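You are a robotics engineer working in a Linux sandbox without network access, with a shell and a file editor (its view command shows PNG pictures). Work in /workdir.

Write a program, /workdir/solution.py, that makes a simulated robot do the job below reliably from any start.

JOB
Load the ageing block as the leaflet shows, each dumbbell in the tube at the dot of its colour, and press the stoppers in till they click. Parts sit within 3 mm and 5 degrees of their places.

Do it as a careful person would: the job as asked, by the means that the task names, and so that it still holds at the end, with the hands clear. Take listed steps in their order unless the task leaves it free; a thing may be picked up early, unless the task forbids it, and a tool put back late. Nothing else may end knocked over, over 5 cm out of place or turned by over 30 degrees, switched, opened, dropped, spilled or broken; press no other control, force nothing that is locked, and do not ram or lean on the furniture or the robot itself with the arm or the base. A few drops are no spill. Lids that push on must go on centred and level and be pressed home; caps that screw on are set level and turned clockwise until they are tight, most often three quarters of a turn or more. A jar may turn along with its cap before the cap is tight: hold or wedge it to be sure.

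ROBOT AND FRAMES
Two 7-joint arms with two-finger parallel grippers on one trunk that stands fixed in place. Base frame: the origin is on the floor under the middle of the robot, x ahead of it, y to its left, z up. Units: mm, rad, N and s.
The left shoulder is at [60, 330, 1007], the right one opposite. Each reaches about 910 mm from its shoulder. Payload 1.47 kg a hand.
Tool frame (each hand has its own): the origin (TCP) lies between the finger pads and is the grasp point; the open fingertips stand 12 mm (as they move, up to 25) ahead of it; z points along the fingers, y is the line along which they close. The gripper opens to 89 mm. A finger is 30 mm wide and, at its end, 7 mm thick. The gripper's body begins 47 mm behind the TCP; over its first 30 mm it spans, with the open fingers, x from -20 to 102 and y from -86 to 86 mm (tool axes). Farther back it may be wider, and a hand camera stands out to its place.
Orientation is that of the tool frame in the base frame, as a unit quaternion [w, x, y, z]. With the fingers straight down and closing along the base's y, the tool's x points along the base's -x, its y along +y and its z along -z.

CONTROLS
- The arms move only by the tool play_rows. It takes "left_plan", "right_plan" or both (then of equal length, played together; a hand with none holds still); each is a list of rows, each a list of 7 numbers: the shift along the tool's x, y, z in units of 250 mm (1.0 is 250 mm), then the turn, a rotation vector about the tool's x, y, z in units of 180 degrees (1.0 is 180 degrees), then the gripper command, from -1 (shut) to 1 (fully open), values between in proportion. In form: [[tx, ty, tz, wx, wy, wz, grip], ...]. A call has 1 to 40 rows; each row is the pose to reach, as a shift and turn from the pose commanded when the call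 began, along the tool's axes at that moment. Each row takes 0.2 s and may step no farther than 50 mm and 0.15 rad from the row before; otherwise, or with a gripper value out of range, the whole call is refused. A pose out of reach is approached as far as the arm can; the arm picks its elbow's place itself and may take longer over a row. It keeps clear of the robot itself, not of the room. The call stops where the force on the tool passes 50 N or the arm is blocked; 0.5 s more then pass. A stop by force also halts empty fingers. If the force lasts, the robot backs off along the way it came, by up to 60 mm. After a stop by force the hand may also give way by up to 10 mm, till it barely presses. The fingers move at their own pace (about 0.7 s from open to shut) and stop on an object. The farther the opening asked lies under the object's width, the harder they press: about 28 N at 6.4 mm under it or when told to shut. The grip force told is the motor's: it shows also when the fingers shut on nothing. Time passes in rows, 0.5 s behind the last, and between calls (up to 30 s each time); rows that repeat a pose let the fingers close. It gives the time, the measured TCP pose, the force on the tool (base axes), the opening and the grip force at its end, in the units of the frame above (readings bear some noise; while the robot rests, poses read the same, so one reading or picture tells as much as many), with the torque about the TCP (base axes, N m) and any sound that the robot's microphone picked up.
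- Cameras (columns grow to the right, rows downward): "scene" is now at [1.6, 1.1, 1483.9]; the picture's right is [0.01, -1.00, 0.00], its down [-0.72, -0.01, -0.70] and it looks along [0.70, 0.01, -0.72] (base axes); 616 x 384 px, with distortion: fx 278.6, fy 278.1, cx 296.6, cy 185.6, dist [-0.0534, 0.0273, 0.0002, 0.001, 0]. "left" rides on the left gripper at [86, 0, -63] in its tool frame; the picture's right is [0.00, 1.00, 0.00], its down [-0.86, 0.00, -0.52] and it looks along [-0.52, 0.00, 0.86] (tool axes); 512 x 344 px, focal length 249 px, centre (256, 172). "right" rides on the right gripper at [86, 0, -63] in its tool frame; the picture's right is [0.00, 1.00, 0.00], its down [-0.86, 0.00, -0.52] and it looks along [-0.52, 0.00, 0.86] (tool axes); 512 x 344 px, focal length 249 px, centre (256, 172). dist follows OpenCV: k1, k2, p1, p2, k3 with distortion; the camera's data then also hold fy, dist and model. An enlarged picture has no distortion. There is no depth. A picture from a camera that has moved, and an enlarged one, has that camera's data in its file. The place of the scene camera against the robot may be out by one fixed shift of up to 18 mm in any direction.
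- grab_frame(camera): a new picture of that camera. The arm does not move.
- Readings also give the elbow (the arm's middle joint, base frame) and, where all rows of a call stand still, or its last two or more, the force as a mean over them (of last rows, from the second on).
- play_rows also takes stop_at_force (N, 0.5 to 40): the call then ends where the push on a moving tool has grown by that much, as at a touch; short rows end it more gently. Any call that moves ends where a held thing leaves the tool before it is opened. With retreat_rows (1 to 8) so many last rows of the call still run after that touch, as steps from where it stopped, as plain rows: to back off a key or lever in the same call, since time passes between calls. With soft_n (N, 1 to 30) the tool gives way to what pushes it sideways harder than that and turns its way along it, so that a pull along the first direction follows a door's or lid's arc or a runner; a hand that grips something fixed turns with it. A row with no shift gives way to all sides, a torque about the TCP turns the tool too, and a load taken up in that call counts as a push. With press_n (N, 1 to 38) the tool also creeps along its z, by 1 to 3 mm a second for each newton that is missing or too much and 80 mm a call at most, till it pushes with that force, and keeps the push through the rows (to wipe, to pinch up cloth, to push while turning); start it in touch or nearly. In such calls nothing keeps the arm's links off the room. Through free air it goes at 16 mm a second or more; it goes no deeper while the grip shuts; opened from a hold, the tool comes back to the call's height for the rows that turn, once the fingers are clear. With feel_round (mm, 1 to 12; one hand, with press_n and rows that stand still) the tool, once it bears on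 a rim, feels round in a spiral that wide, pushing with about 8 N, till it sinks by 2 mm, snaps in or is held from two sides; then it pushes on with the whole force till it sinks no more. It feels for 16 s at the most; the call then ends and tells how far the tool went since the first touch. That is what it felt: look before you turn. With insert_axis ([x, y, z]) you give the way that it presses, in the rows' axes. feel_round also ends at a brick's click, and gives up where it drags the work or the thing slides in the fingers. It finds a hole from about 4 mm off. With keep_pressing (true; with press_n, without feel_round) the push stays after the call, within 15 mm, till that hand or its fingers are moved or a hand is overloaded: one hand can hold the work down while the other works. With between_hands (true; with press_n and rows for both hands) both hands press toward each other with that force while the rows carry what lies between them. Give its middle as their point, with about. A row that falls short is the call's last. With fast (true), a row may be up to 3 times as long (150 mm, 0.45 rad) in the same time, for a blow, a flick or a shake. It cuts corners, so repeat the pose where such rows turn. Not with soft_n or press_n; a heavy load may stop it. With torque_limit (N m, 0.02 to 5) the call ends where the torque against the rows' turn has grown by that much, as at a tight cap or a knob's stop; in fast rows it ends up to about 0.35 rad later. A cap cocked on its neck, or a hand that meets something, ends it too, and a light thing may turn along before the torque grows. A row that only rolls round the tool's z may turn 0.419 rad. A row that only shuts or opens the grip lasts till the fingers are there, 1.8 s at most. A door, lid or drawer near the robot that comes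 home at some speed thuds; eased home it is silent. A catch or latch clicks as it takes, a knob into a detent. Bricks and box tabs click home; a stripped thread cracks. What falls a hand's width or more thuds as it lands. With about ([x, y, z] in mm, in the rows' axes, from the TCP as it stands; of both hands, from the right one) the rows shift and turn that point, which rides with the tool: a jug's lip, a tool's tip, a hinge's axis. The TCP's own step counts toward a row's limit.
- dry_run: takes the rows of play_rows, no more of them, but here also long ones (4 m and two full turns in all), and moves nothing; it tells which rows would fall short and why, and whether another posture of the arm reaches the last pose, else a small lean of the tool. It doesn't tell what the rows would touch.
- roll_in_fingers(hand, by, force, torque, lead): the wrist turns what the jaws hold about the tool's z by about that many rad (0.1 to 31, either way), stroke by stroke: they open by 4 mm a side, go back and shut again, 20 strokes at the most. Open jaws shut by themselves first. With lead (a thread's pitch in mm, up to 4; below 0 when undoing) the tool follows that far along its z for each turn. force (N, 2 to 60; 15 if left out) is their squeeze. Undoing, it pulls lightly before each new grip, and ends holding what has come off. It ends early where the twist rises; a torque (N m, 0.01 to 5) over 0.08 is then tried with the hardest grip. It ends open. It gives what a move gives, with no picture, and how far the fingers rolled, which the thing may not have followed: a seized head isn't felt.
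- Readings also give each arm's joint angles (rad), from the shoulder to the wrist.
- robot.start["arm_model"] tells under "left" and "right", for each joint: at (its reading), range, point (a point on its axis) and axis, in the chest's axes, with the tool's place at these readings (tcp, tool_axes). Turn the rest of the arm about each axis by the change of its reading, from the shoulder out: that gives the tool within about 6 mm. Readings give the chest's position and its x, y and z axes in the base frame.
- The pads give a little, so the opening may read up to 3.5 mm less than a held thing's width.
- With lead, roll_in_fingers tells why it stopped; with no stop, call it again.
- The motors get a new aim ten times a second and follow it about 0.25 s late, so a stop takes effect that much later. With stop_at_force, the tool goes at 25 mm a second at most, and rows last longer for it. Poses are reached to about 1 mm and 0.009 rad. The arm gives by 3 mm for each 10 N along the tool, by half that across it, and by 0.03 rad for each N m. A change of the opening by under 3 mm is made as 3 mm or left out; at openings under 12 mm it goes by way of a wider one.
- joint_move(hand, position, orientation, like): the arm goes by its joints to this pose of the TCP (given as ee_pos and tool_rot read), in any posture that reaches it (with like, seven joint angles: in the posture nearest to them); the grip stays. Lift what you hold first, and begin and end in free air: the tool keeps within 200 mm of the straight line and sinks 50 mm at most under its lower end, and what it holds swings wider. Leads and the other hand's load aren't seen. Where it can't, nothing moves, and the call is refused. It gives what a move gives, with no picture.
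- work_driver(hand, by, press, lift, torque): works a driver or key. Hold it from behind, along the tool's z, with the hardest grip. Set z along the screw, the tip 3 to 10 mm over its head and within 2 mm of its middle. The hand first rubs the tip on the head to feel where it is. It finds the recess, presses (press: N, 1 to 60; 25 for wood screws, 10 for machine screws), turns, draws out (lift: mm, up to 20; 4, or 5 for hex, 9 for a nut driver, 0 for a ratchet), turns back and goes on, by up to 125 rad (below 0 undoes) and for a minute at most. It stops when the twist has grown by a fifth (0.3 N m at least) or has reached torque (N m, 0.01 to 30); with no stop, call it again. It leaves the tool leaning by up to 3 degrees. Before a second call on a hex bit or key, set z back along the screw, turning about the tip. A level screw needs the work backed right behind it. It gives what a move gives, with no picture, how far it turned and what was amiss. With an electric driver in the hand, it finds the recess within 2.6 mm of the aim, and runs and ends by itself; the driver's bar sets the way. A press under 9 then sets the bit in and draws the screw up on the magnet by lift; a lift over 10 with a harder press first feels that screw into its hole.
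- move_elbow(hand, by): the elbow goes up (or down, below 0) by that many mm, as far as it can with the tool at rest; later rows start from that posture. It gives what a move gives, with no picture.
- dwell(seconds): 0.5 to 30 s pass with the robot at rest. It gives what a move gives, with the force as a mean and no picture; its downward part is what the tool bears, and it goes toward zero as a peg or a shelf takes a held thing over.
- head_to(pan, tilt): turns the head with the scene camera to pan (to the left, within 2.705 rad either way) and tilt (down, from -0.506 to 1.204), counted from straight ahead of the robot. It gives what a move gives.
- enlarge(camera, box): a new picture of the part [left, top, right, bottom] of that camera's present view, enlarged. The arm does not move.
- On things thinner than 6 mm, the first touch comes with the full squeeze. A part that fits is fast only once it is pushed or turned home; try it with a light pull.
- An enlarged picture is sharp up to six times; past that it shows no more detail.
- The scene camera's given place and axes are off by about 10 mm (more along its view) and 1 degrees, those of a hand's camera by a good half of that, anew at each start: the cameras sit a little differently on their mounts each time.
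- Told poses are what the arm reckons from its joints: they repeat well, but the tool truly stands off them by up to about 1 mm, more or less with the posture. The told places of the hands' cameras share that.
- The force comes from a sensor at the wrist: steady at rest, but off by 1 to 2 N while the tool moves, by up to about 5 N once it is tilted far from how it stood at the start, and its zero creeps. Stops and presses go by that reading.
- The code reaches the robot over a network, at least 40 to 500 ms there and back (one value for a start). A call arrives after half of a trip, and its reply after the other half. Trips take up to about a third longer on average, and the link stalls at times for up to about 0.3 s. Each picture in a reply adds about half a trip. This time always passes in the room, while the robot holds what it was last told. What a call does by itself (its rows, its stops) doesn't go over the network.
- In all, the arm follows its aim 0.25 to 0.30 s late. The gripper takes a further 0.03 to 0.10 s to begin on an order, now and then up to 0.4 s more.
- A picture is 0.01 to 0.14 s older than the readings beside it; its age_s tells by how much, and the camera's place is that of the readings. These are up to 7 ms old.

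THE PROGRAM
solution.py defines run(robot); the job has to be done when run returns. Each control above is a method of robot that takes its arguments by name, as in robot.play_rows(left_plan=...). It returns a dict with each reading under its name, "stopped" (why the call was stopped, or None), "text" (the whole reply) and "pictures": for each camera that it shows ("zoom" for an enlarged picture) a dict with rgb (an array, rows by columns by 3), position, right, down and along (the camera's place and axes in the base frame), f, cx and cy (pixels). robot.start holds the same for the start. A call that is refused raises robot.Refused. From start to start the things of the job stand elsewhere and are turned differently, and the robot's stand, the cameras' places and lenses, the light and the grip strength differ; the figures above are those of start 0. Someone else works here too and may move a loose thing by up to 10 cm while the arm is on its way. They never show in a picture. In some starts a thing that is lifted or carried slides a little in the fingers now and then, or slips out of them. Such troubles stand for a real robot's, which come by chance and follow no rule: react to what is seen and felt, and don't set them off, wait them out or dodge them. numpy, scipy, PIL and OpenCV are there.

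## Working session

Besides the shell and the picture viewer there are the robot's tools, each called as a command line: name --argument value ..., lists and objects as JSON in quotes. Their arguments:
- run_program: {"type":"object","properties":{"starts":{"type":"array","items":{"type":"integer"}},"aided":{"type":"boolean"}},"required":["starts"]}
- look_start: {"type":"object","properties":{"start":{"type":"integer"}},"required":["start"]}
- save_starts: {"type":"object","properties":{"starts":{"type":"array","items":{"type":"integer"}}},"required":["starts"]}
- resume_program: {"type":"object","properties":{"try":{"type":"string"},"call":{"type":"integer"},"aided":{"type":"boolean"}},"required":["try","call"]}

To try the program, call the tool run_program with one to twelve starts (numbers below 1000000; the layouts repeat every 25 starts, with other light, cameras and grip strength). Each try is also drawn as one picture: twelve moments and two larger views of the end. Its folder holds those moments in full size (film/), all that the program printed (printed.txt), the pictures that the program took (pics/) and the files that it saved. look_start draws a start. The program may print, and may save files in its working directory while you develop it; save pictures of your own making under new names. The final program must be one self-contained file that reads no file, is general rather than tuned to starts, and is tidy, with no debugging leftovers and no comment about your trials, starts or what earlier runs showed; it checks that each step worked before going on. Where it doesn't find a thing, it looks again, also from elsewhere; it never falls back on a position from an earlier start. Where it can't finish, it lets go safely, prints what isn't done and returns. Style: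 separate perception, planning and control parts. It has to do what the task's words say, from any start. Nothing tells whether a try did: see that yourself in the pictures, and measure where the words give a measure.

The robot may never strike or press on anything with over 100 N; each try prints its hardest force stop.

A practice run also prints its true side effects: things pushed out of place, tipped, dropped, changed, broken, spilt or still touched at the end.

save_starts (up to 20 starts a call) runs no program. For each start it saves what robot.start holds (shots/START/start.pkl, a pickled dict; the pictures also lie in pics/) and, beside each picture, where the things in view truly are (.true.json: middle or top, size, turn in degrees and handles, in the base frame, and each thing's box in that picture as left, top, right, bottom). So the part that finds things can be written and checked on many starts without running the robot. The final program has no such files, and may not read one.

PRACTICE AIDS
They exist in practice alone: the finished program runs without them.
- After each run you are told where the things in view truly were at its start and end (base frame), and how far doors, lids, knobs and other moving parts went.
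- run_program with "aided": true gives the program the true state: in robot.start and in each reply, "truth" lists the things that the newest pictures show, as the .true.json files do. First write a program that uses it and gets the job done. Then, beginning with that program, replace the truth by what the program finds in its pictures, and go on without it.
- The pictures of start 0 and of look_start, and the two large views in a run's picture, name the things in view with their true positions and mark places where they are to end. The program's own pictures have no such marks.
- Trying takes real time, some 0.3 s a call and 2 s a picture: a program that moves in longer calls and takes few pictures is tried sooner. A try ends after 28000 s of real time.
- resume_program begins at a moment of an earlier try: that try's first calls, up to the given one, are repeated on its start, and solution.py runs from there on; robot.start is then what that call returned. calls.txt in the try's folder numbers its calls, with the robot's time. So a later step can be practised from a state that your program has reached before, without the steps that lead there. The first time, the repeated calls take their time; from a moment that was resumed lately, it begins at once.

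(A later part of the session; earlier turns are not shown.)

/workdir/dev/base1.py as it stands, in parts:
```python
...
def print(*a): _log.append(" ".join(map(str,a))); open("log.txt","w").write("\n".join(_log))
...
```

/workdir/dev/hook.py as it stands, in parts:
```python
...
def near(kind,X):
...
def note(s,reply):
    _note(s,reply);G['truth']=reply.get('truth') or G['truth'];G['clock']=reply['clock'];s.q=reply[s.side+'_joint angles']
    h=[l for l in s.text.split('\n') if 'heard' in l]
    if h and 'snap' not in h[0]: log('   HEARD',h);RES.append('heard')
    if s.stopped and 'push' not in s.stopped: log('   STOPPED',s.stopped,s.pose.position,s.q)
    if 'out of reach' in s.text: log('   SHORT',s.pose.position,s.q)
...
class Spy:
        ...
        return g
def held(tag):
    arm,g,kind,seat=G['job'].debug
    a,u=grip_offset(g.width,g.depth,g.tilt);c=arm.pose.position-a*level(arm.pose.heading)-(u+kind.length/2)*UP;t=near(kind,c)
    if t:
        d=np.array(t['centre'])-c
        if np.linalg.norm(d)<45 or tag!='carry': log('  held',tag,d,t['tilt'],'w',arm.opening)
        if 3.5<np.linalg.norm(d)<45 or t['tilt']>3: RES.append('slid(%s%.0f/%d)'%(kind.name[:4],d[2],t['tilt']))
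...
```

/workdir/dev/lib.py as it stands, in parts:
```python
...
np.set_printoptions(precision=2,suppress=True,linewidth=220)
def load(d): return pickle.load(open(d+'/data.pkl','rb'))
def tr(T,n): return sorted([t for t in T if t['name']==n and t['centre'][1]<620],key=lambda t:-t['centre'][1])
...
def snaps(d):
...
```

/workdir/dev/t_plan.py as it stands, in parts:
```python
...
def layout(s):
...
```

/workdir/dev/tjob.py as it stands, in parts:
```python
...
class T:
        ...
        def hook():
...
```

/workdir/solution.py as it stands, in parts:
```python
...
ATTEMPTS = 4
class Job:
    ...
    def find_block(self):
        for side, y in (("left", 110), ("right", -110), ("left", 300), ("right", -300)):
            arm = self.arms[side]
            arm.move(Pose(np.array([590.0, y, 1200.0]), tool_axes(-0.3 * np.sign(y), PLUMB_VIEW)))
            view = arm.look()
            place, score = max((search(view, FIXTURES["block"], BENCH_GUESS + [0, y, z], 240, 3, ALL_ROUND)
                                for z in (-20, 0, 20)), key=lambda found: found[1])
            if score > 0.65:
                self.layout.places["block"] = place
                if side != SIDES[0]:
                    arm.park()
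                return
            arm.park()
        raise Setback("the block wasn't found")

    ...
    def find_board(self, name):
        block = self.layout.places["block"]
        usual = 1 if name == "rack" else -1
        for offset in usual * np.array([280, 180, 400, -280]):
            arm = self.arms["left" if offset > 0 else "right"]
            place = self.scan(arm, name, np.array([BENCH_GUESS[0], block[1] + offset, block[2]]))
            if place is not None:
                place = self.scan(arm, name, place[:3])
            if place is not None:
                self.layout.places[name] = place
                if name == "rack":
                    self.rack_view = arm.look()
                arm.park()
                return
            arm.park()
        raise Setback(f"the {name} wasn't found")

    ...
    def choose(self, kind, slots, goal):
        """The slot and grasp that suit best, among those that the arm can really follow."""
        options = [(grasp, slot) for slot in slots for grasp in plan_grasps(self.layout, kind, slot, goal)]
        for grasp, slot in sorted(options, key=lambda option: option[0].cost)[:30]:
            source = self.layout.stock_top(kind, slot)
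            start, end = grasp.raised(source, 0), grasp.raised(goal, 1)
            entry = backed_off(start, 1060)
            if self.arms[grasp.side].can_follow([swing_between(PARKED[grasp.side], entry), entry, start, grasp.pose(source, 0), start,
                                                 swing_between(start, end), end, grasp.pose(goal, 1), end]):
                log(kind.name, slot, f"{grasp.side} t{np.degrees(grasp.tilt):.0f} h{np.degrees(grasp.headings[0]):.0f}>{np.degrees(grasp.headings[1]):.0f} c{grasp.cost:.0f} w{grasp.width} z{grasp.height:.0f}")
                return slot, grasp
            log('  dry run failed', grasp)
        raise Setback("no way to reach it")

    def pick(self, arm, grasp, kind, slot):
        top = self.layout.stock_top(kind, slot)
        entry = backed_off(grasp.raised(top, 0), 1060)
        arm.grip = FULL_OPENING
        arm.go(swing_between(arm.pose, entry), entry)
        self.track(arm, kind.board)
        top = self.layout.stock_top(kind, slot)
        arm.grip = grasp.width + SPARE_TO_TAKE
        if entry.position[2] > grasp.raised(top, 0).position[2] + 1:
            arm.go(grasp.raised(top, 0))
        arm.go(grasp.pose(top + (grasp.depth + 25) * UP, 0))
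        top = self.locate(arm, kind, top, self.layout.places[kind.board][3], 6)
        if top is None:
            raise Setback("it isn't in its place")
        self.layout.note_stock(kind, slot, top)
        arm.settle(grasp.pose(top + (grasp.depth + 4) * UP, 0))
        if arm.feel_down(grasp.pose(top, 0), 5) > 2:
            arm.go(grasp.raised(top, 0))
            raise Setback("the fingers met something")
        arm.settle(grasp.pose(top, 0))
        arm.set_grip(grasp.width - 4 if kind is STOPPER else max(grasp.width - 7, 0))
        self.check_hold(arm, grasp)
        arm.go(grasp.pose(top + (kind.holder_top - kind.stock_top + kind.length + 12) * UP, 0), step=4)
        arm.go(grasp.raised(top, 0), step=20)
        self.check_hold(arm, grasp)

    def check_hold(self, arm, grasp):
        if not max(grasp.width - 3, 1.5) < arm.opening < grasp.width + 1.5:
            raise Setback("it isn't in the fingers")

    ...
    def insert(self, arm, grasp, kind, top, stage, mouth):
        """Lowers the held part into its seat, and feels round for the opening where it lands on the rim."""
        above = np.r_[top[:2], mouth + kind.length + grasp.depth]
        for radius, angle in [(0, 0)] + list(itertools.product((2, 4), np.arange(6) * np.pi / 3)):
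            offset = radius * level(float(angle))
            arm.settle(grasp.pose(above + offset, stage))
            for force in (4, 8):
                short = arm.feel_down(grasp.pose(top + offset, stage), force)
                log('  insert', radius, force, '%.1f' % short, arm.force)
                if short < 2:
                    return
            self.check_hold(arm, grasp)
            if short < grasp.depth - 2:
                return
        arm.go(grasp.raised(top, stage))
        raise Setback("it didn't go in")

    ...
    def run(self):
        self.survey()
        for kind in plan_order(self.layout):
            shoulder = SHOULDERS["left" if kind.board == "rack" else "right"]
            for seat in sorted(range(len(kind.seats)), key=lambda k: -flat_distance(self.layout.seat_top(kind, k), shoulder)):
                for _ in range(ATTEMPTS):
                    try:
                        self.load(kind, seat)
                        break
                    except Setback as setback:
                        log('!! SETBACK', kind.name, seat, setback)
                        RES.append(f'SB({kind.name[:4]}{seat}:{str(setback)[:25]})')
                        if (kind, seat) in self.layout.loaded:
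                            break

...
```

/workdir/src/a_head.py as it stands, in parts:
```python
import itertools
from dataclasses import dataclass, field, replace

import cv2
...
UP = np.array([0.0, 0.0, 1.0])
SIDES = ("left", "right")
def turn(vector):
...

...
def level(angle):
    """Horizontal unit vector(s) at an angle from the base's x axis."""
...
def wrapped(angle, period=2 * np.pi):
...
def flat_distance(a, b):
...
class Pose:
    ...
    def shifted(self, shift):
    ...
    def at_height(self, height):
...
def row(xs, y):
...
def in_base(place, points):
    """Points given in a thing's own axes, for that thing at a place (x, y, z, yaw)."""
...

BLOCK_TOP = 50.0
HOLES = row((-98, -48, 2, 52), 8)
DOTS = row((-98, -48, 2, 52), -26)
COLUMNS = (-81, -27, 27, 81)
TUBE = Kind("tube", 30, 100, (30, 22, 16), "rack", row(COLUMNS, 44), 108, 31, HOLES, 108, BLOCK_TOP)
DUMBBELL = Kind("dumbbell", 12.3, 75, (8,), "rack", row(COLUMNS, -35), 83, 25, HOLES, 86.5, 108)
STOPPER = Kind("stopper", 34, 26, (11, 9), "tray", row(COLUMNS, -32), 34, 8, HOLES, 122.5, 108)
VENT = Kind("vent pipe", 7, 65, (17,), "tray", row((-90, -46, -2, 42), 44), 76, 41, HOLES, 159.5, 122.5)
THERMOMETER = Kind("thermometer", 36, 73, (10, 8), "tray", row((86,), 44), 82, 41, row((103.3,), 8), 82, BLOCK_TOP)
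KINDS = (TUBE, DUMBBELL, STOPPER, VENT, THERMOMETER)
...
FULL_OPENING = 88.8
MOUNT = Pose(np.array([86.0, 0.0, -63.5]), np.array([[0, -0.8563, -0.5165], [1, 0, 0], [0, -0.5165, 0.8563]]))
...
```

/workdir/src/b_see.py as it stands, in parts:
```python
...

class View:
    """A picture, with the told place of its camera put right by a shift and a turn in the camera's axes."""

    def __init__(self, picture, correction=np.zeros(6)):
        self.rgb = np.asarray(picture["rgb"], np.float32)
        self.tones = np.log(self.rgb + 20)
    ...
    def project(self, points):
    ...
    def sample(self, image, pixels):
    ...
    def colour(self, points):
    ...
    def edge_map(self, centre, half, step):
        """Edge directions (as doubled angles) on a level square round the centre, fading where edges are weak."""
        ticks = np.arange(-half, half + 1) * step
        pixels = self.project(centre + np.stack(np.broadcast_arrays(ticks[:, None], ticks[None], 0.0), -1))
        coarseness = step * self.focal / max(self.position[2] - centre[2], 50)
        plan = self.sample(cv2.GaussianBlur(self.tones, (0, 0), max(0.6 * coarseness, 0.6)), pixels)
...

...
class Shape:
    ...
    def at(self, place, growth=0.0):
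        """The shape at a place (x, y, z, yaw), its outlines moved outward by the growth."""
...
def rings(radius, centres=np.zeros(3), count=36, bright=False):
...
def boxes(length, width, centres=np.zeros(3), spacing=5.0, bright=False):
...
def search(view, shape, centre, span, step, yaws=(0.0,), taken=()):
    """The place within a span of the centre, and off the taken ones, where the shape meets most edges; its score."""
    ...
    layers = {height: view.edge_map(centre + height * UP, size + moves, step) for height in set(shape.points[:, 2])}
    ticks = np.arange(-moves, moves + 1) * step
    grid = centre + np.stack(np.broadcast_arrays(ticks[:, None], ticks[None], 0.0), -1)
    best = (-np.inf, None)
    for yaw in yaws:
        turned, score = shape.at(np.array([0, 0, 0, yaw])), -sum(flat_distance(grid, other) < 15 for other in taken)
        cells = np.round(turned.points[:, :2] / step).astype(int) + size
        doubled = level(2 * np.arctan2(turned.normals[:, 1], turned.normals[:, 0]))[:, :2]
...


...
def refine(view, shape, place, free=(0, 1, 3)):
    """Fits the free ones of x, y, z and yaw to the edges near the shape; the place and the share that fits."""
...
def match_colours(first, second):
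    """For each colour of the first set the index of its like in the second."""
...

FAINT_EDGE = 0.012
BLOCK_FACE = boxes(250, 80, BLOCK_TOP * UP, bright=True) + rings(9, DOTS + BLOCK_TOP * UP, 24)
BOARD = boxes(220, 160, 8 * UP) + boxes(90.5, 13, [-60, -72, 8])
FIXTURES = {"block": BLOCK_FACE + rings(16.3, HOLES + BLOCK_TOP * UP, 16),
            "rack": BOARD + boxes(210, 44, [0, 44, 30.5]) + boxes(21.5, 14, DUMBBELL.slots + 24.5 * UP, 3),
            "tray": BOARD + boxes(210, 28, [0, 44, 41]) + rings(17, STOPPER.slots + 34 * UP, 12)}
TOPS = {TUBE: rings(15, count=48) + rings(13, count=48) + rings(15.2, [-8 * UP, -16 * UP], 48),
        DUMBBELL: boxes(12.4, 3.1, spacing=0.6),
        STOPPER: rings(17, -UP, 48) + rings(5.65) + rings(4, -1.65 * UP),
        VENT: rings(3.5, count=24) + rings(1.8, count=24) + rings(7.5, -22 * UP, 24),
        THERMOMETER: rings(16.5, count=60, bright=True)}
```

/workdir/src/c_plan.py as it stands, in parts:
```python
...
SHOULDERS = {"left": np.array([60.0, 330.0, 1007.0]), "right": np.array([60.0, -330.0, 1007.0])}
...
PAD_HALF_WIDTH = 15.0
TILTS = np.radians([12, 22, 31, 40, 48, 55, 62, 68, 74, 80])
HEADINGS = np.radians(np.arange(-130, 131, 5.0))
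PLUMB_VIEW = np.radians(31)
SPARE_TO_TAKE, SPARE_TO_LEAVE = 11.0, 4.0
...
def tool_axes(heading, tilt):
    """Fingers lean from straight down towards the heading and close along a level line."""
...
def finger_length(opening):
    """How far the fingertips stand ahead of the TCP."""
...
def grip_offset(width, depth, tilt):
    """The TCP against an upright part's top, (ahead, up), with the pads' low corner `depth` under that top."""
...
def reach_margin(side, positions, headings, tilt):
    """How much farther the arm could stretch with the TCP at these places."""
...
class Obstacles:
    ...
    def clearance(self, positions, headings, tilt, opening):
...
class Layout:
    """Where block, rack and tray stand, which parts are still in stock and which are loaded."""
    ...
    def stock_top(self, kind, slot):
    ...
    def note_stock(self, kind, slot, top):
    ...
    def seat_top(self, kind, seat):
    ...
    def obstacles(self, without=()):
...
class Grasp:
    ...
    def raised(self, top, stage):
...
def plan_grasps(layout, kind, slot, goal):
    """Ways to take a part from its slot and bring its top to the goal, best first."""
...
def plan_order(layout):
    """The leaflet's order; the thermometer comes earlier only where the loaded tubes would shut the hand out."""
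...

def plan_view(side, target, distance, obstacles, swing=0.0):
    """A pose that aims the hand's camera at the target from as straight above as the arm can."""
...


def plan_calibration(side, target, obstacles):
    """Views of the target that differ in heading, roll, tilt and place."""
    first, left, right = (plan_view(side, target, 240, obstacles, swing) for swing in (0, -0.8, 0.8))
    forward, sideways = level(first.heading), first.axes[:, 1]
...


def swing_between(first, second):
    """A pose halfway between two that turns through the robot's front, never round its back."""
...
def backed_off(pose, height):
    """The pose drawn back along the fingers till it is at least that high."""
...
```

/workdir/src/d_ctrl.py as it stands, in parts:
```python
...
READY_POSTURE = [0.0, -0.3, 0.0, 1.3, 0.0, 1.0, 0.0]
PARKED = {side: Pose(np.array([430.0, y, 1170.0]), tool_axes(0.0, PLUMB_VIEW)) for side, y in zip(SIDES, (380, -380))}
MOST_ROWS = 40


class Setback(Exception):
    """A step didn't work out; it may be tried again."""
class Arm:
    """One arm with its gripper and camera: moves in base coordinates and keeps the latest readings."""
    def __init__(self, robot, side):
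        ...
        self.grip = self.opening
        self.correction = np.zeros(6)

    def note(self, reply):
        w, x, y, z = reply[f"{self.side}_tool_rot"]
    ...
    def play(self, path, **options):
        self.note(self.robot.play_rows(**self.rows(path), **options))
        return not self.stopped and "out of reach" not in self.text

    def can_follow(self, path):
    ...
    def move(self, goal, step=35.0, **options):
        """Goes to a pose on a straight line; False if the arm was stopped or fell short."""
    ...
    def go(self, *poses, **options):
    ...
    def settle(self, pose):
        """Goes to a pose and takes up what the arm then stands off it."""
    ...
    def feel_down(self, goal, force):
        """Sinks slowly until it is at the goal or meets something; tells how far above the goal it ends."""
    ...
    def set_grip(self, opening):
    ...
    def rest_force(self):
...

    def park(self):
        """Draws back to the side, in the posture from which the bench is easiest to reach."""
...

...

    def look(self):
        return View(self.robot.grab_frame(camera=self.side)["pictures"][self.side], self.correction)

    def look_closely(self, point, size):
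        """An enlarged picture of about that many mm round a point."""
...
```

View /workdir/pics/s.png

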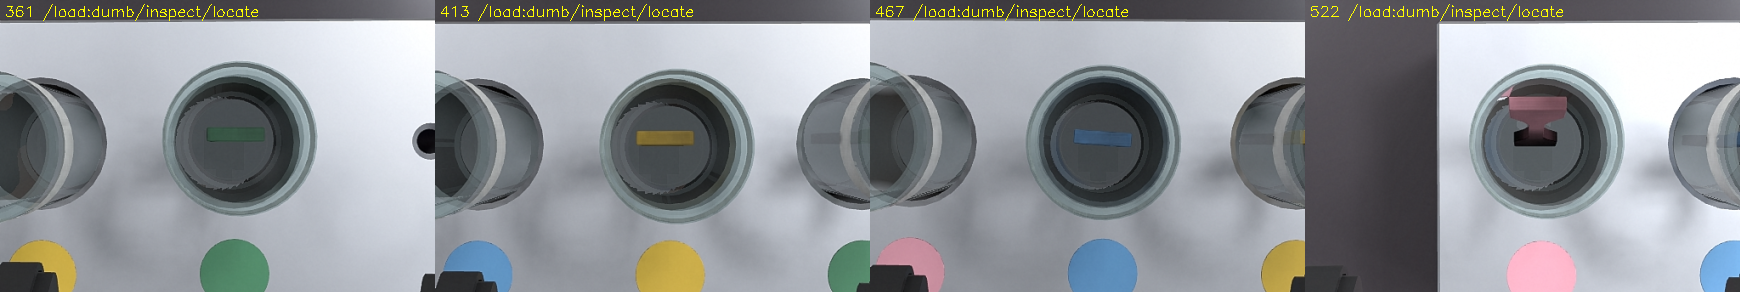

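```bash
cd /workdir && python3 - <<'E'
p='/workdir/src/b_see.py';s=open(p).read()
s=s.replace('''    grid = centre + np.stack(np.broadcast_arrays(ticks[:, None], ticks[None], 0.0), -1)
    best = (-np.inf, None)
    for yaw in yaws:
        turned, score = shape.at(np.array([0, 0, 0, yaw])), -sum(flat_distance(grid, other) < 15 for other in taken)
''','''    barred = np.any([flat_distance(grid, centre) > span] + [flat_distance(grid, other) < 15 for other in taken], 0)
    best = (-np.inf, None)
    for yaw in yaws:
        turned, score = shape.at(np.array([0, 0, 0, yaw])), -2.0 * barred
''')
s=s.replace("    ticks = np.arange(-moves, moves + 1) * step\n","    grid = level_grid(centre, moves, step)\n")
s=s.replace('''        ticks = np.arange(-half, half + 1) * step
        pixels = self.project(centre + np.stack(np.broadcast_arrays(ticks[:, None], ticks[None], 0.0), -1))
''','''        pixels = self.project(level_grid(centre, half, step))
''')
s=s.replace('''class View:''','''def level_grid(centre, half, step):
    ticks = np.arange(-half, half + 1) * step
    return centre + np.stack(np.broadcast_arrays(ticks[:, None], ticks[None], 0.0), -1)


class View:''')
s=s.replace('''FAINT_EDGE = 0.012
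''','''def see_fixture(view, name, spot):
    """The place of the block, the rack or the tray anywhere near a spot, or None."""
    rough, score = search(view, FIXTURES[name], spot, 170, 3, ALL_ROUND)
    place, share = refine(view, FIXTURES[name], rough)
    rivals = [search(view, shape, place[:3], 6, 3, [place[3]])[1] for other, shape in FIXTURES.items() if other != name]
    log('  see', name, place, '%.2f %.2f' % (score, share), np.array(rivals))
    return place if score > max(0.5, *rivals) and share > 0.55 else None


def follow_fixture(view, name, known):
    """A fixture's place measured anew, or None if it isn't where it was."""
    rough, score = search(view, FIXTURES[name], known[:3], 6, 2, known[3] + np.radians([-2, 0, 2]))
    elsewhere = search(view, FIXTURES[name], known[:3], 120, 2, known[3] + np.radians(np.arange(-30, 31, 2)))[1]
    place, share = refine(view, FIXTURES[name], rough)
    log('  track', name, place - known, '%.2f/%.2f %.2f' % (score, elsewhere, share))
    return place if score > max(0.3, elsewhere - 0.07) and share > 0.3 else None


def see_part(view, kind, top, span, yaw=0.0, taken=()):
    """The top of an upright part near where it is expected, or None."""
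    rough, score = search(view, TOPS[kind], top, span, 0.4 if span < 30 else 0.8, [yaw], taken)
    place, share = refine(view, TOPS[kind], rough, free=(0, 1))
    log('  locate', kind.name, place[:3] - top, '%.2f %.2f' % (score, share))
    return place[:3] if score > 0.45 else None


def see_dumbbell(view, middle):
    """Looking down a tube: the dumbbell's top and the way that it leans (zero if it stands), or None."""
    grid = level_grid(middle, 46, 0.25)
    tones = cv2.GaussianBlur(view.sample(view.tones, view.project(grid)), (0, 0), 2)
    inside = flat_distance(grid, middle) < 11.3
    hues = (tones - tones.mean(-1, keepdims=True))[inside]
    hues -= np.median(hues, 0)
    strength = np.linalg.norm(hues, axis=1)
    own = hues[strength > np.percentile(strength, 93)].mean(0)
    likeness = hues @ own / (own @ own)
    offset = grid[inside][likeness > 0.55].mean(0) - middle
    log('  dumbbell', own, offset, (likeness > 0.55).sum() / 16)
    if np.linalg.norm(own) < 0.06:
        return None
    if np.linalg.norm(offset) < 4.3:
        return middle + offset, np.zeros(3)
    place = search(view, TOPS[DUMBBELL], middle + LEANING_TOP * offset / np.linalg.norm(offset), 1.5, 0.3, ALL_ROUND[:72])[0]
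    across = level(place[3] + np.pi / 2)
    return place[:3], across * np.sign(across @ offset)


FAINT_EDGE = 0.012
LEANING_TOP = 9.2
ALL_ROUND = np.radians(np.arange(0, 360, 2.5))
''')
open(p,'w').write(s)

p='/workdir/src/c_plan.py';s=open(p).read()
a=s.index('def plan_view');b=s.index('def plan_calibration')
s=s[:a]+'''def plan_view(side, target, distance, obstacles, swing=0.0, plumb=False):
    """A pose that aims the hand's camera at the target from above, or holds it plumb over the target; its cost."""
    outward = target - SHOULDERS[side]
    wished = np.arctan2(outward[1], outward[0]) + swing
    best = (None, np.inf)
    for tilt in TILTS[TILTS < np.radians(60 if plumb else 75)]:
        axes = np.array([tool_axes(heading, tilt) for heading in HEADINGS])
        positions = target - axes @ MOUNT.position + distance * (UP if plumb else -axes @ MOUNT.axes[:, 2])
        cost = (wrapped(HEADINGS - wished) ** 2 + 3 * (tilt - PLUMB_VIEW) ** 2
                + np.maximum(35 - reach_margin(side, positions, HEADINGS, tilt), 0) / 10
                + np.maximum(15 - obstacles.clearance(positions, HEADINGS, tilt, FULL_OPENING), 0))
        if cost.min() < best[1]:
            best = Pose(positions[cost.argmin()], axes[cost.argmin()]), cost.min()
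    return best


'''+s[b:]
s=s.replace("(plan_view(side, target, 240, obstacles, swing) for","(plan_view(side, target, 240, obstacles, swing)[0] for")
open(p,'w').write(s)

p='/workdir/src/d_ctrl.py';s=open(p).read()
a=s.index('    def park(self)');b=s.index('    def look(self)')
s=s[:a]+'''    def swing_to(self, pose, **options):
        """Travels over the bench."""
        if abs(pose.heading - self.pose.heading) > np.pi / 2:
            self.go(swing_between(self.pose, pose), **options)
        self.go(pose, **options)

    def park(self):
        """Draws back to the side, into the posture from which the bench is easiest to reach."""
        if not self.parked:
            self.move(backed_off(self.pose, CLEAR_HEIGHT))
            self.grip = FULL_OPENING
            with suppress(Setback):
                self.swing_to(PARKED[self.side])
            self.unfold()

    def unfold(self):
        x, y, z, w = Rotation.from_matrix(PARKED[self.side].axes).as_quat().tolist()
        with suppress(self.robot.Refused):
            self.note(self.robot.joint_move(hand=self.side, position=PARKED[self.side].position.tolist(),
                                            orientation=[w, x, y, z], like=READY_POSTURE))
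        self.parked = True

'''+s[b:]
s=s.replace('''        self.note(self.robot.play_rows(''','''        self.parked = False
        self.note(self.robot.play_rows(''')
s=s.replace("        self.correction = np.zeros(6)\n","        self.correction = np.zeros(6)\n        self.parked = False\n")
s=s.replace("MOST_ROWS = 40\n","CLEAR_HEIGHT = 1060.0\nMOST_ROWS = 40\n")
open(p,'w').write(s)
p='/workdir/src/a_head.py';s=open(p).read()
s=s.replace("import itertools\n","import itertools\nfrom contextlib import contextmanager, suppress\n")
open(p,'w').write(s)
E
cat > src/e_job.py <<'E'


class Surveyor:
    """Looks with the hands' cameras and keeps the layout up to date."""

    def __init__(self, arms, layout):
        self.arms, self.layout = arms, layout

    def use(self, side):
        """One arm works at a time."""
        for arm in self.arms.values():
            if arm.side != side:
                arm.park()
        return self.arms[side]

    def look_down(self, target, distance, swing=0.0, plumb=False):
        """Brings the camera that gets there best over a target."""
        views = {side: plan_view(side, target, distance, self.layout.obstacles(), swing, plumb) for side in SIDES}
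        side = min(SIDES, key=lambda side: views[side][1] + flat_distance(target, SHOULDERS[side]) / 1000)
        arm, pose = self.use(side), views[side][0]
        with suppress(Setback):
            arm.swing_to(backed_off(pose, CLEAR_HEIGHT))
            arm.go(pose)
        arm.rest_force()
        return arm

    def survey(self):
        for arm in self.arms.values():
            arm.unfold()
        self.find_block()
        bench = np.mean([self.calibrate(side) for side in SIDES])
        block = self.layout.places["block"]
        block[2] = bench
        for name, usual in (("tray", -1), ("rack", 1)):
            self.find(name, [np.array([WORK_SPOT[0], block[1] + usual * y, bench]) for y in (280, 170, 420, -280)])

    def find_block(self):
        """A first, rough place of the block, and with it the height of the bench."""
        for side, y in (("left", 110), ("right", -110), ("left", 300), ("right", -300)):
            arm = self.use(side)
            arm.move(Pose(np.array([WORK_SPOT[0] - 50, y, 1200]), tool_axes(-0.3 * np.sign(y), PLUMB_VIEW)))
            view = arm.look()
            place, score = max((search(view, FIXTURES["block"], WORK_SPOT + [0, y, z], 260, 3, ALL_ROUND)
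                                for z in (-20, 0, 20)), key=lambda found: found[1])
            log('block', place, score)
            if score > 0.65:
                self.layout.places["block"] = place
                return
        raise Setback("the block wasn't found")

    def calibrate(self, side):
        """Finds how a hand's camera sits on its mount, from views of the block; gives the height of the bench."""
        for _ in range(ATTEMPTS):
            arm, block, views, places = self.use(side), self.layout.places["block"], [], []
            for pose in plan_calibration(side, block[:3] + BLOCK_TOP * UP, self.layout.obstacles()):
                arm.move(pose)
                arm.rest_force()
                view = arm.look()
                rough = search(view, FIXTURES["block"], block[:3], 35, 2, block[3] + np.radians(np.arange(-6, 7, 2)))[0]
                place, share = refine(view, BLOCK_FACE, rough, free=(0, 1, 2, 3))
                if share > 0.6:
                    views.append(view)
                    places.append(place)
            arm.park()
            if len(views) >= 6:
                correction, block, misfit = calibrate(views, places)
                log('cal', side, len(views), correction[:3], correction[3:] * 1e3, block, '%.2f' % misfit)
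                if misfit < 0.25:
                    arm.correction, self.layout.places["block"] = correction, block
                    return block[2]
            self.find_block()
        raise Setback("the cameras couldn't be set right")

    def find(self, name, spots):
        """Seeks a fixture from over each spot in turn and measures it from straight above; gives that view."""
        for spot in spots:
            for _ in range(3):
                view = self.look_down(spot + BLOCK_TOP * UP, 280).look()
                place = see_fixture(view, name, spot)
                if place is None:
                    break
                if flat_distance(place[:3], spot) < 40:
                    self.layout.places[name] = place
                    return view
                spot = place[:3]
        raise Setback(f"the {name} wasn't found")

    def find_again(self, name):
        known = self.layout.places[name][:3]
        return self.find(name, [known + shift for shift in ([0, 0, 0], [0, 100, 0], [0, -100, 0], [-70, 0, 0])])

    def pair_colours(self):
        """For each hole the slot of the dumbbell that has its dot's colour."""
        view = self.find_again("rack")
        tabs = [view.colour(in_base(self.layout.places["rack"], row(np.linspace(-4, 4, 9), 0) + top))
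                for (kind, _), top in self.layout.stock.items() if kind is DUMBBELL]
        view = self.find_again("block")
        dots = [view.colour(in_base(self.layout.places["block"], rings(4, dot + BLOCK_TOP * UP).points)) for dot in DOTS]
        log('colours', match_colours(dots, tabs), *np.round(dots), *np.round(tabs))
        return match_colours(dots, tabs)

    def follow(self, arm, name):
        """Measures a fixture from where the hand is, so that the hand's own errors drop out."""
        place = follow_fixture(arm.look(), name, self.layout.places[name])
        if place is None:
            raise Setback(f"the {name} isn't where it was")
        self.layout.places[name] = place

    def locate(self, arm, kind, top, yaw=0.0):
        return see_part(arm.look_closely(top, kind.width + 40), kind, top, 6, yaw)

    def look_into_tube(self, seat):
        """The dumbbell's top against its seat and the way that it leans, or None."""
        for swing in (0.0, 0.6):
            arm = self.look_down(self.layout.seat_top(DUMBBELL, seat), 190, swing, plumb=True)
            self.follow(arm, "block")
            middle = self.layout.seat_top(DUMBBELL, seat)
            seen = see_dumbbell(arm.look_closely(middle, 45), middle)
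            if seen:
                return seen[0] - middle, seen[1]
        return None

    def is_seated(self, kind, seat):
        if kind is DUMBBELL:
            return self.look_into_tube(seat) is not None
        arm = self.look_down(self.layout.seat_top(kind, seat), 170)
        self.follow(arm, "block")
        return self.locate(arm, kind, self.layout.seat_top(kind, seat)) is not None

    def find_part(self, kind, slot):
        """Seeks a part in its slot and then all round it, on its board and on the bench."""
        self.find_again(kind.board)
        board, known = self.layout.places[kind.board], self.layout.stock_top(kind, slot)
        others = [self.layout.stock_top(*part) for part in self.layout.stock if part[0] is kind and part[1] != slot]
        others += [self.layout.seat_top(*part) for part in self.layout.loaded if part[0] is kind]
        for shift in ([0, 0, 0], [0, 80, 0], [0, -80, 0], [-70, 0, 0], [60, 0, 0]):
            arm = self.look_down(known + shift, 230)
            top = self.locate(arm, kind, known, board[3])
            if top is None:
                view = arm.look()
                top = see_part(view, kind, known, 130, board[3], others)
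                if top is not None:
                    on_board = (abs((top - board[:3]) @ turn(board[3] * UP))[:2] < BOARD_SIZE / 2).all()
                    height = self.layout.bench + (kind.stock_top if on_board else kind.length)
                    sight = (top - view.position) * (height - view.position[2]) / (top - view.position)[2]
                    top = self.locate(arm, kind, view.position + sight, board[3])
            if top is not None:
                self.layout.note_stock(kind, slot, top)
                return True
        return False


class Handling:
    """What one hand does with one part."""

    def __init__(self, surveyor, grasp, kind, slot):
        self.surveyor, self.layout, self.arm = surveyor, surveyor.layout, surveyor.use(grasp.side)
        self.grasp, self.kind, self.slot = grasp, kind, slot

    def holds(self):
        width = self.grasp.width
        return self.arm.grip < width and max(width - 3, 1.5) < self.arm.opening < width + 1.5

    def check_hold(self):
        if not self.holds():
            raise Setback("it isn't in the fingers")

    def pick(self):
        arm, grasp, kind = self.arm, self.grasp, self.kind
        arm.swing_to(backed_off(grasp.raised(self.layout.stock_top(kind, self.slot), 0), CLEAR_HEIGHT))
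        self.surveyor.follow(arm, kind.board)
        top = self.layout.stock_top(kind, self.slot)
        arm.grip = grasp.width + SPARE_TO_TAKE
        arm.go(grasp.raised(top, 0), grasp.pose(top + (grasp.depth + 22) * UP, 0))
        top = self.surveyor.locate(arm, kind, top, self.layout.places[kind.board][3])
        if top is None:
            raise Setback("it isn't where it was")
        self.layout.note_stock(kind, self.slot, top)
        arm.settle(grasp.pose(top + (grasp.depth + 4) * UP, 0))
        if arm.feel_down(grasp.pose(top, 0), 5) > 2.5:
            raise Setback("the fingers met something")
        arm.settle(grasp.pose(top, 0))
        arm.set_grip(grasp.width - 4 if kind is STOPPER else max(grasp.width - 7, 0))
        self.check_hold()
        arm.go(grasp.pose(np.r_[top[:2], self.layout.bench + kind.holder_top + kind.length + grasp.depth], 0), step=4)
        arm.go(grasp.raised(top, 0), step=20)
        self.check_hold()

    def bring(self, top, stage, mouth):
        """Carries the part over a place and sinks till its lower end is a little above the mouth there."""
        self.arm.swing_to(self.grasp.raised(top, stage), step=30)
        if not self.arm.move(self.over(top, stage, mouth), step=8, stop_at_force=6):
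            raise Setback("something is in the way")
        self.check_hold()

    def over(self, top, stage, mouth):
        return self.grasp.pose(np.r_[top[:2], self.layout.bench + mouth + self.kind.length + self.grasp.depth], stage)

    def insert(self, top, stage, mouth):
        """Lowers the part home; where it lands on the rim, it tries all round."""
        arm, grasp = self.arm, self.grasp
        for offset in [np.zeros(3)] + [radius * level(k * np.pi / 3) for radius in (2, 4) for k in range(6)]:
            arm.settle(self.over(top + offset, stage, mouth))
            for force in (4, 8):
                short = arm.feel_down(grasp.pose(top + offset, stage), force)
                log('  insert', offset, force, '%.1f' % short, arm.force)
                if short < 2:
                    break
            self.check_hold()
            if short < grasp.depth - 2:
                return
        raise Setback("it didn't go in")

    def release(self):
        self.arm.set_grip(max(self.grasp.width + SPARE_TO_LEAVE, 12.5))
        self.arm.go(self.arm.pose.shifted((self.grasp.depth + 15) * UP), step=8)

    def drop(self, top):
        """Lets the part go from rest, so that it falls straight."""
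        self.arm.settle(self.grasp.pose(top, 1))
        self.arm.rest_force()
        self.release()

    def press(self, top, most):
        """Presses a stopper straight down with the corners of the fingertips; tells whether it clicked."""
        arm, axes = self.arm, self.grasp.pose(top, 1).axes
        arm.set_grip(14)
        start = Pose(top + 3 * UP - axes @ [-PAD_HALF_WIDTH, 0, finger_length(14)], axes)
        arm.settle(start)
        zero, shift, total = arm.rest_force(), -6 * UP, np.zeros(3)
        for _ in range(14):
            arm.play([arm.pose.shifted(shift / 2)] + [arm.pose.shifted(shift)] * 3)
            clicked, force, total = "snap" in arm.text, arm.force - zero, total + shift
            if clicked or force[2] > most or arm.pose.position[2] < start.position[2] - 10:
                break
            drift = force * [0.5, 0.5, 0]
            shift = (total * [1, 1, 0] + drift) * 4.5 / max(-total[2] - 2, 3.5) + drift - 4.5 * UP
        log('  press', clicked, force)
        arm.play([arm.pose.shifted(-total * k / 8) for k in range(1, 9)])
        arm.go(start.shifted(20 * UP))
        arm.set_grip(self.grasp.width + SPARE_TO_LEAVE)
        return clicked

    def draw_upright(self, top, lean, foot):
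        """Sets the held pipe's end lightly on a leaning dumbbell's top and draws that top over the foot."""
        arm = self.arm
        for inward in (2.0, 3.5):
            contact = top - inward * lean + self.kind.length * UP
            arm.settle(self.over(contact, 1, DUMBBELL.mouth))
            if arm.feel_down(self.grasp.pose(contact + 4 * UP, 1), 3) < 12:
                break
        else:
            raise Setback("the pipe didn't get into the tube")
        zero = arm.rest_force()
        for _ in range(12):
            arm.play([arm.pose.shifted(-0.8 * UP)] * 3)
            if arm.force[2] - zero[2] > 2.2:
                break
        log('  touch', arm.pose.position - self.grasp.pose(contact, 1).position, arm.force - zero)
        self.dbg('touch')
        way = ((foot - top) @ lean) * lean
        arm.play([arm.pose.shifted(way * min(k / 14, 1)) for k in range(1, 18)])
        log('  drawn', way, arm.pose.position - self.grasp.pose(contact, 1).position, arm.force - zero)
        self.dbg('drawn')
        arm.go(arm.pose.shifted(5 * UP), step=0.7)
        self.dbg('lifted')
        arm.go(self.over(foot, 1, DUMBBELL.mouth), step=4)

    def put_back(self):
        """Returns the part to where it was taken from, as deep as it will go."""
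        top = self.layout.stock_top(self.kind, self.slot)
        with suppress(Setback):
            self.bring(top, 0, self.kind.holder_top)
            self.surveyor.follow(self.arm, self.kind.board)
        with suppress(Setback):
            self.insert(self.layout.stock_top(self.kind, self.slot), 0, self.kind.holder_top)
        self.release()

    def rise(self):
        height = self.grasp.raised(np.zeros(3), 0).position[2]
        if self.arm.pose.position[2] < height - 2:
            self.arm.move(self.arm.pose.at_height(height), step=20)

    def finish(self):
        """Leaves the hand empty and clear of everything."""
        if self.holds():
            self.rise()
            self.put_back()
        elif self.arm.grip < self.grasp.width:
            self.arm.set_grip(max(self.arm.opening, self.grasp.width) + SPARE_TO_LEAVE)
        self.rise()


class Job:
    """Loads the block step by step."""

    def __init__(self, robot):
        self.arms = {side: Arm(robot, side) for side in SIDES}
        self.layout = Layout()
        self.surveyor = Surveyor(self.arms, self.layout)
        self.dumbbell_slots, self.slot, self.flaws = [], None, []

    def choose(self, kind, slots, goal):
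        """The slot and the grasp that suit best, among those that the arm can really follow."""
        options = [(grasp, slot) for slot in slots for grasp in plan_grasps(self.layout, kind, slot, goal)]
        for grasp, slot in sorted(options, key=lambda option: option[0].cost)[:40]:
            source = self.layout.stock_top(kind, slot)
            start, end = grasp.raised(source, 0), grasp.raised(goal, 1)
            entry = backed_off(start, CLEAR_HEIGHT)
            if self.arms[grasp.side].can_follow([swing_between(PARKED[grasp.side], entry), entry, start, grasp.pose(source, 0),
                                                 start, swing_between(start, end), end, grasp.pose(goal, 1), end]):
                log(kind.name, slot, f"{grasp.side} t{np.degrees(grasp.tilt):.0f} h{np.degrees(grasp.headings[0]):.0f}>{np.degrees(grasp.headings[1]):.0f} c{grasp.cost:.0f} w{grasp.width} z{grasp.height:.0f}")
                return slot, grasp
            log('  dry run failed', grasp.side, np.degrees(grasp.tilt), np.degrees(grasp.headings))
        raise Setback("no way to reach it")

    @contextmanager
    def holding(self, kind, slots, goal):
        """Picks a part; whatever happens then, the hand ends empty and clear."""
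        for arm in self.arms.values():
            arm.park()
        self.slot, grasp = self.choose(kind, slots, goal)
        hand = Handling(self.surveyor, grasp, kind, self.slot)
        try:
            hand.pick()
            yield hand
        finally:
            hand.finish()

    def slots(self, kind):
        return [slot for other, slot in self.layout.stock if other is kind]

    def goal(self, kind, seat):
        """Where a part's top is when the hand lets go. The fingers can't follow a dumbbell into its tube."""
        top = self.layout.seat_top(kind, seat)
        if kind is DUMBBELL:
            top[2] = self.layout.bench + kind.mouth + 2 + kind.grip_depths[0]
        return top

    def transfer(self, kind, seat):
        slots = [slot for slot in self.slots(kind) if kind is not DUMBBELL or slot == self.dumbbell_slots[seat]]
        with self.holding(kind, slots, self.goal(kind, seat)) as hand:
            hand.bring(self.goal(kind, seat), 1, kind.mouth)
            self.surveyor.follow(hand.arm, "block")
            top = self.goal(kind, seat)
            hand.insert(top, 1, kind.mouth)
            if kind is DUMBBELL:
                hand.drop(top)
                return
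            hand.release()
            if kind is STOPPER and not any(hand.press(top, most) for most in (30, 36, 40)):
                self.flaws.append(f"stopper {seat + 1} didn't click")
            seen = self.surveyor.locate(hand.arm, kind, top)
            if seen is None or flat_distance(seen, top) > 4:
                raise Setback("it isn't seen in its seat")

    def stand_up(self, seat):
        """Checks that a dumbbell stands in its tube, and rights it with the end of a vent pipe if it leans."""
        foot = np.zeros(3)
        for attempt in range(2 * ATTEMPTS + 1):
            seen = self.surveyor.look_into_tube(seat)
            if seen is None:
                raise Setback("it isn't seen in its tube")
            offset, lean = seen
            if not lean.any():
                return
            if attempt == 2 * ATTEMPTS:
                break
            foot = np.clip(foot - 1.8 * lean * (attempt > 0), -3, 3)
            try:
                goal = self.layout.seat_top(DUMBBELL, seat) + VENT.length * UP
                with self.holding(VENT, self.slots(VENT), goal) as hand:
                    hand.bring(goal + offset, 1, DUMBBELL.mouth)
                    self.surveyor.follow(hand.arm, "block")
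                    middle = self.layout.seat_top(DUMBBELL, seat)
                    hand.draw_upright(middle + offset, lean, middle + foot)
            except Setback as why:
                log('!! SETBACK stand', why)
        self.flaws.append(f"dumbbell {seat + 1} leans in its tube")

    def load(self, kind, seat):
        """Brings one part into its seat; after a setback it looks at how things stand and tries again."""
        for _ in range(ATTEMPTS):
            self.slot = None
            try:
                self.transfer(kind, seat)
                slot, seated = self.slot, kind is not DUMBBELL or self.surveyor.is_seated(kind, seat)
            except Setback as why:
                log('!! SETBACK', kind.name, seat, why)
                slot = self.slot
                self.surveyor.find_again("block")
                seated = slot is not None and self.surveyor.is_seated(kind, seat)
            if seated:
                del self.layout.stock[kind, slot]
                self.layout.loaded.add((kind, seat))
                if kind is DUMBBELL:
                    self.stand_up(seat)
                return
            if slot is not None and not self.surveyor.find_part(kind, slot):
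                del self.layout.stock[kind, slot]

    def run(self):
        self.surveyor.survey()
        self.dumbbell_slots = self.surveyor.pair_colours()
        for kind in plan_order(self.layout):
            shoulder = SHOULDERS["left" if kind.board == "rack" else "right"]
            for seat in sorted(range(len(kind.seats)), key=lambda k: -flat_distance(self.layout.seat_top(kind, k), shoulder)):
                if kind in (TUBE, THERMOMETER) or (KINDS[KINDS.index(kind) - 1], seat) in self.layout.loaded:
                    try:
                        self.load(kind, seat)
                    except Setback as why:
                        self.flaws.append(f"{kind.name} {seat + 1}: {why}")

    def wind_up(self):
        for arm in self.arms.values():
            arm.park()
        self.flaws += [f"{kind.name} {seat + 1} isn't loaded" for kind in KINDS for seat in range(len(kind.seats))
                       if (kind, seat) not in self.layout.loaded]
        print("Not done: " + "; ".join(self.flaws) if self.flaws else "The block is loaded.")


def run(robot):
    job = Job(robot)
    try:
        job.run()
    except (Setback, robot.Refused) as why:
        job.flaws.append(str(why))
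    job.wind_up()
E
python3 - <<'E'
p='/workdir/src/d_ctrl.py';s=open(p).read()
s=s.replace("MOST_ROWS = 40\n","WORK_SPOT = np.array([640.0, 0.0, 830.0])\nMOST_ROWS = 40\nATTEMPTS = 4\n")
open(p,'w').write(s)
p='/workdir/src/a_head.py';s=open(p).read()
s=s.replace("BLOCK_TOP = 50.0\n","BLOCK_TOP = 50.0\nBOARD_SIZE = np.array([220.0, 160.0])\n")
open(p,'w').write(s)
p='/workdir/src/b_see.py';s=open(p).read()
s=s.replace("boxes(220, 160, 8 * UP)","boxes(*BOARD_SIZE, 8 * UP)")
open(p,'w').write(s)
p='/workdir/dev/hook.py';s=open(p).read()
s=s[:s.index('def held(tag)')]+'''def held(h,tag):
    arm,g,kind=h.arm,h.grasp,h.kind
    a,u=grip_offset(g.width,g.depth,g.tilt);c=arm.pose.position-a*level(arm.pose.heading)-(u+kind.length/2)*UP;t=near(kind,c)
    if t:
        d=np.array(t['centre'])-c
        if np.linalg.norm(d)<45:
            log('  held',tag,d,t['tilt'],'w',arm.opening)
            if 4.5<np.linalg.norm(d) or t['tilt']>3: RES.append('slid(%s%.0f/%d)'%(kind.name[:4],d[2],t['tilt']))
def wrap(cls,name,before=None,after=None):
    f=getattr(cls,name)
    def g(s,*a,**k):
        old=G.get('tag','');G['tag']=old+'/'+name+''.join(':'+x.name[:4] for x in a if isinstance(x,Kind) and name=='load')
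        try:
            if before: before(s,*a)
            r=f(s,*a,**k)
            if after: after(s,r,*a)
            return r
        finally: G['tag']=old
    setattr(cls,name,g)
def state(kind,seat):
    L=G['job'].layout;c=L.seat_top(kind,seat)-kind.length/2*UP;t=near(kind,c)
    if t and np.linalg.norm(t['centre']-c)<24: return np.array(t['centre'])-c,t['tilt'],round(wrapped(t['yaw']-np.degrees(L.places['block'][3]),180))
def placed(s,r,kind,seat):
    st=state(kind,seat);log('  placed',kind.name,seat,st)
    if kind in (STOPPER,VENT):
        d=state(DUMBBELL,seat)
        if d and d[1]>3: RES.append('LEANS%d'%seat)
def looked(s,r,seat):
    st=state(DUMBBELL,seat);log('  looked',seat,r,'TRUE',st)
    if 'stand_up' in G['tag']: RES.append(('?' if r is None else 'L' if r[1].any() else 'U')+('%d'%st[1] if st else ''))
def dbg(h,tag):
    t=near(DUMBBELL,h.arm.pose.position)
    if t: log('    ',tag,t['centre'],t['tilt'],t['yaw'])
Handling.dbg=dbg
_log=log
def log(*a):
    _log(*a)
    if str(a[0]).startswith('!!'): RES.append('SB(%s)'%' '.join(map(str,a[1:]))[:40])
wrap(Handling,'insert',before=lambda s,*a:held(s,'insert'));wrap(Job,'load',after=placed);wrap(Surveyor,'look_into_tube',after=looked)
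wrap(Job,'stand_up');wrap(Handling,'pick');wrap(Handling,'put_back')
for n in ('follow','locate','find','calibrate','find_part'): wrap(Surveyor,n)
_run=run;_init=Job.__init__
def init(s,r): _init(s,r);G['job']=s
Job.__init__=init
def run(robot):
    try: _run(Spy(robot))
    except Exception as e: log(traceback.format_exc());print('EXC',repr(e)[:80])
    pickle.dump(G['snaps'],open('snaps.pkl','wb'))
    print(*RES,'t=%.0f'%G['clock'])
'''
s=s.replace("'push' not in s.stopped","'as was asked' not in s.stopped")
open(p,'w').write(s)
E
sed -i 's/^def load(d)/def log(*a): pass\ndef load(d)/' dev/lib.py
./mk.sh; cat > dev/t7.py <<'E'
exec(open('dev/lib.py').read())
def log(*a): print(*a,end=' ')
for d in sys.argv[1:]:
    for s in snaps(d):
        if 'dumb/insp' in s['tag']:
            v=view(s);L=Layout(s['places']);m=min((L.seat_top(DUMBBELL,k) for k in range(4)),key=lambda m:flat_distance(m,v.position))
            r=see_dumbbell(v,m);print(r[0]-m,r[1])
E
python3 dev/t7.py runs/019_start3?
```

```text
  dumbbell [-0.1   0.14 -0.04] [ 1.53  0.43 -0.  ] 37.875 [ 1.53  0.43 -0.  ] [0. 0. 0.]
  dumbbell [ 0.3   0.12 -0.43] [0.58 1.54 0.  ] 38.0 [0.58 1.54 0.  ] [0. 0. 0.]
  dumbbell [-0.2   0.01  0.19] [ 0.24  0.89 -0.  ] 37.8125 [ 0.24  0.89 -0.  ] [0. 0. 0.]
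  dumbbell [ 0.22 -0.13 -0.08] [ 5.86  1.71 -0.  ] 89.5 [ 8.53  1.97 -0.  ] [ 1.    0.09 -0.  ]
  dumbbell [-0.11  0.16 -0.05] [ 7.03 -0.57 -0.  ] 76.875 [ 9.47 -0.75 -0.  ] [ 1. -0. -0.]
  dumbbell [ 0.34  0.15 -0.49] [ 6.63 -0.63  0.  ] 82.375 [ 9.16 -0.57  0.  ] [ 1. -0. -0.]
  dumbbell [-0.24  0.01  0.23] [-5.6   0.27 -0.  ] 89.125 [-8.29  0.45 -0.  ] [-1.  0.  0.]
  dumbbell [ 0.19 -0.13 -0.07] [ 5.72 -0.28 -0.  ] 89.75 [ 7.99 -0.15 -0.  ] [ 1. -0. -0.]
```

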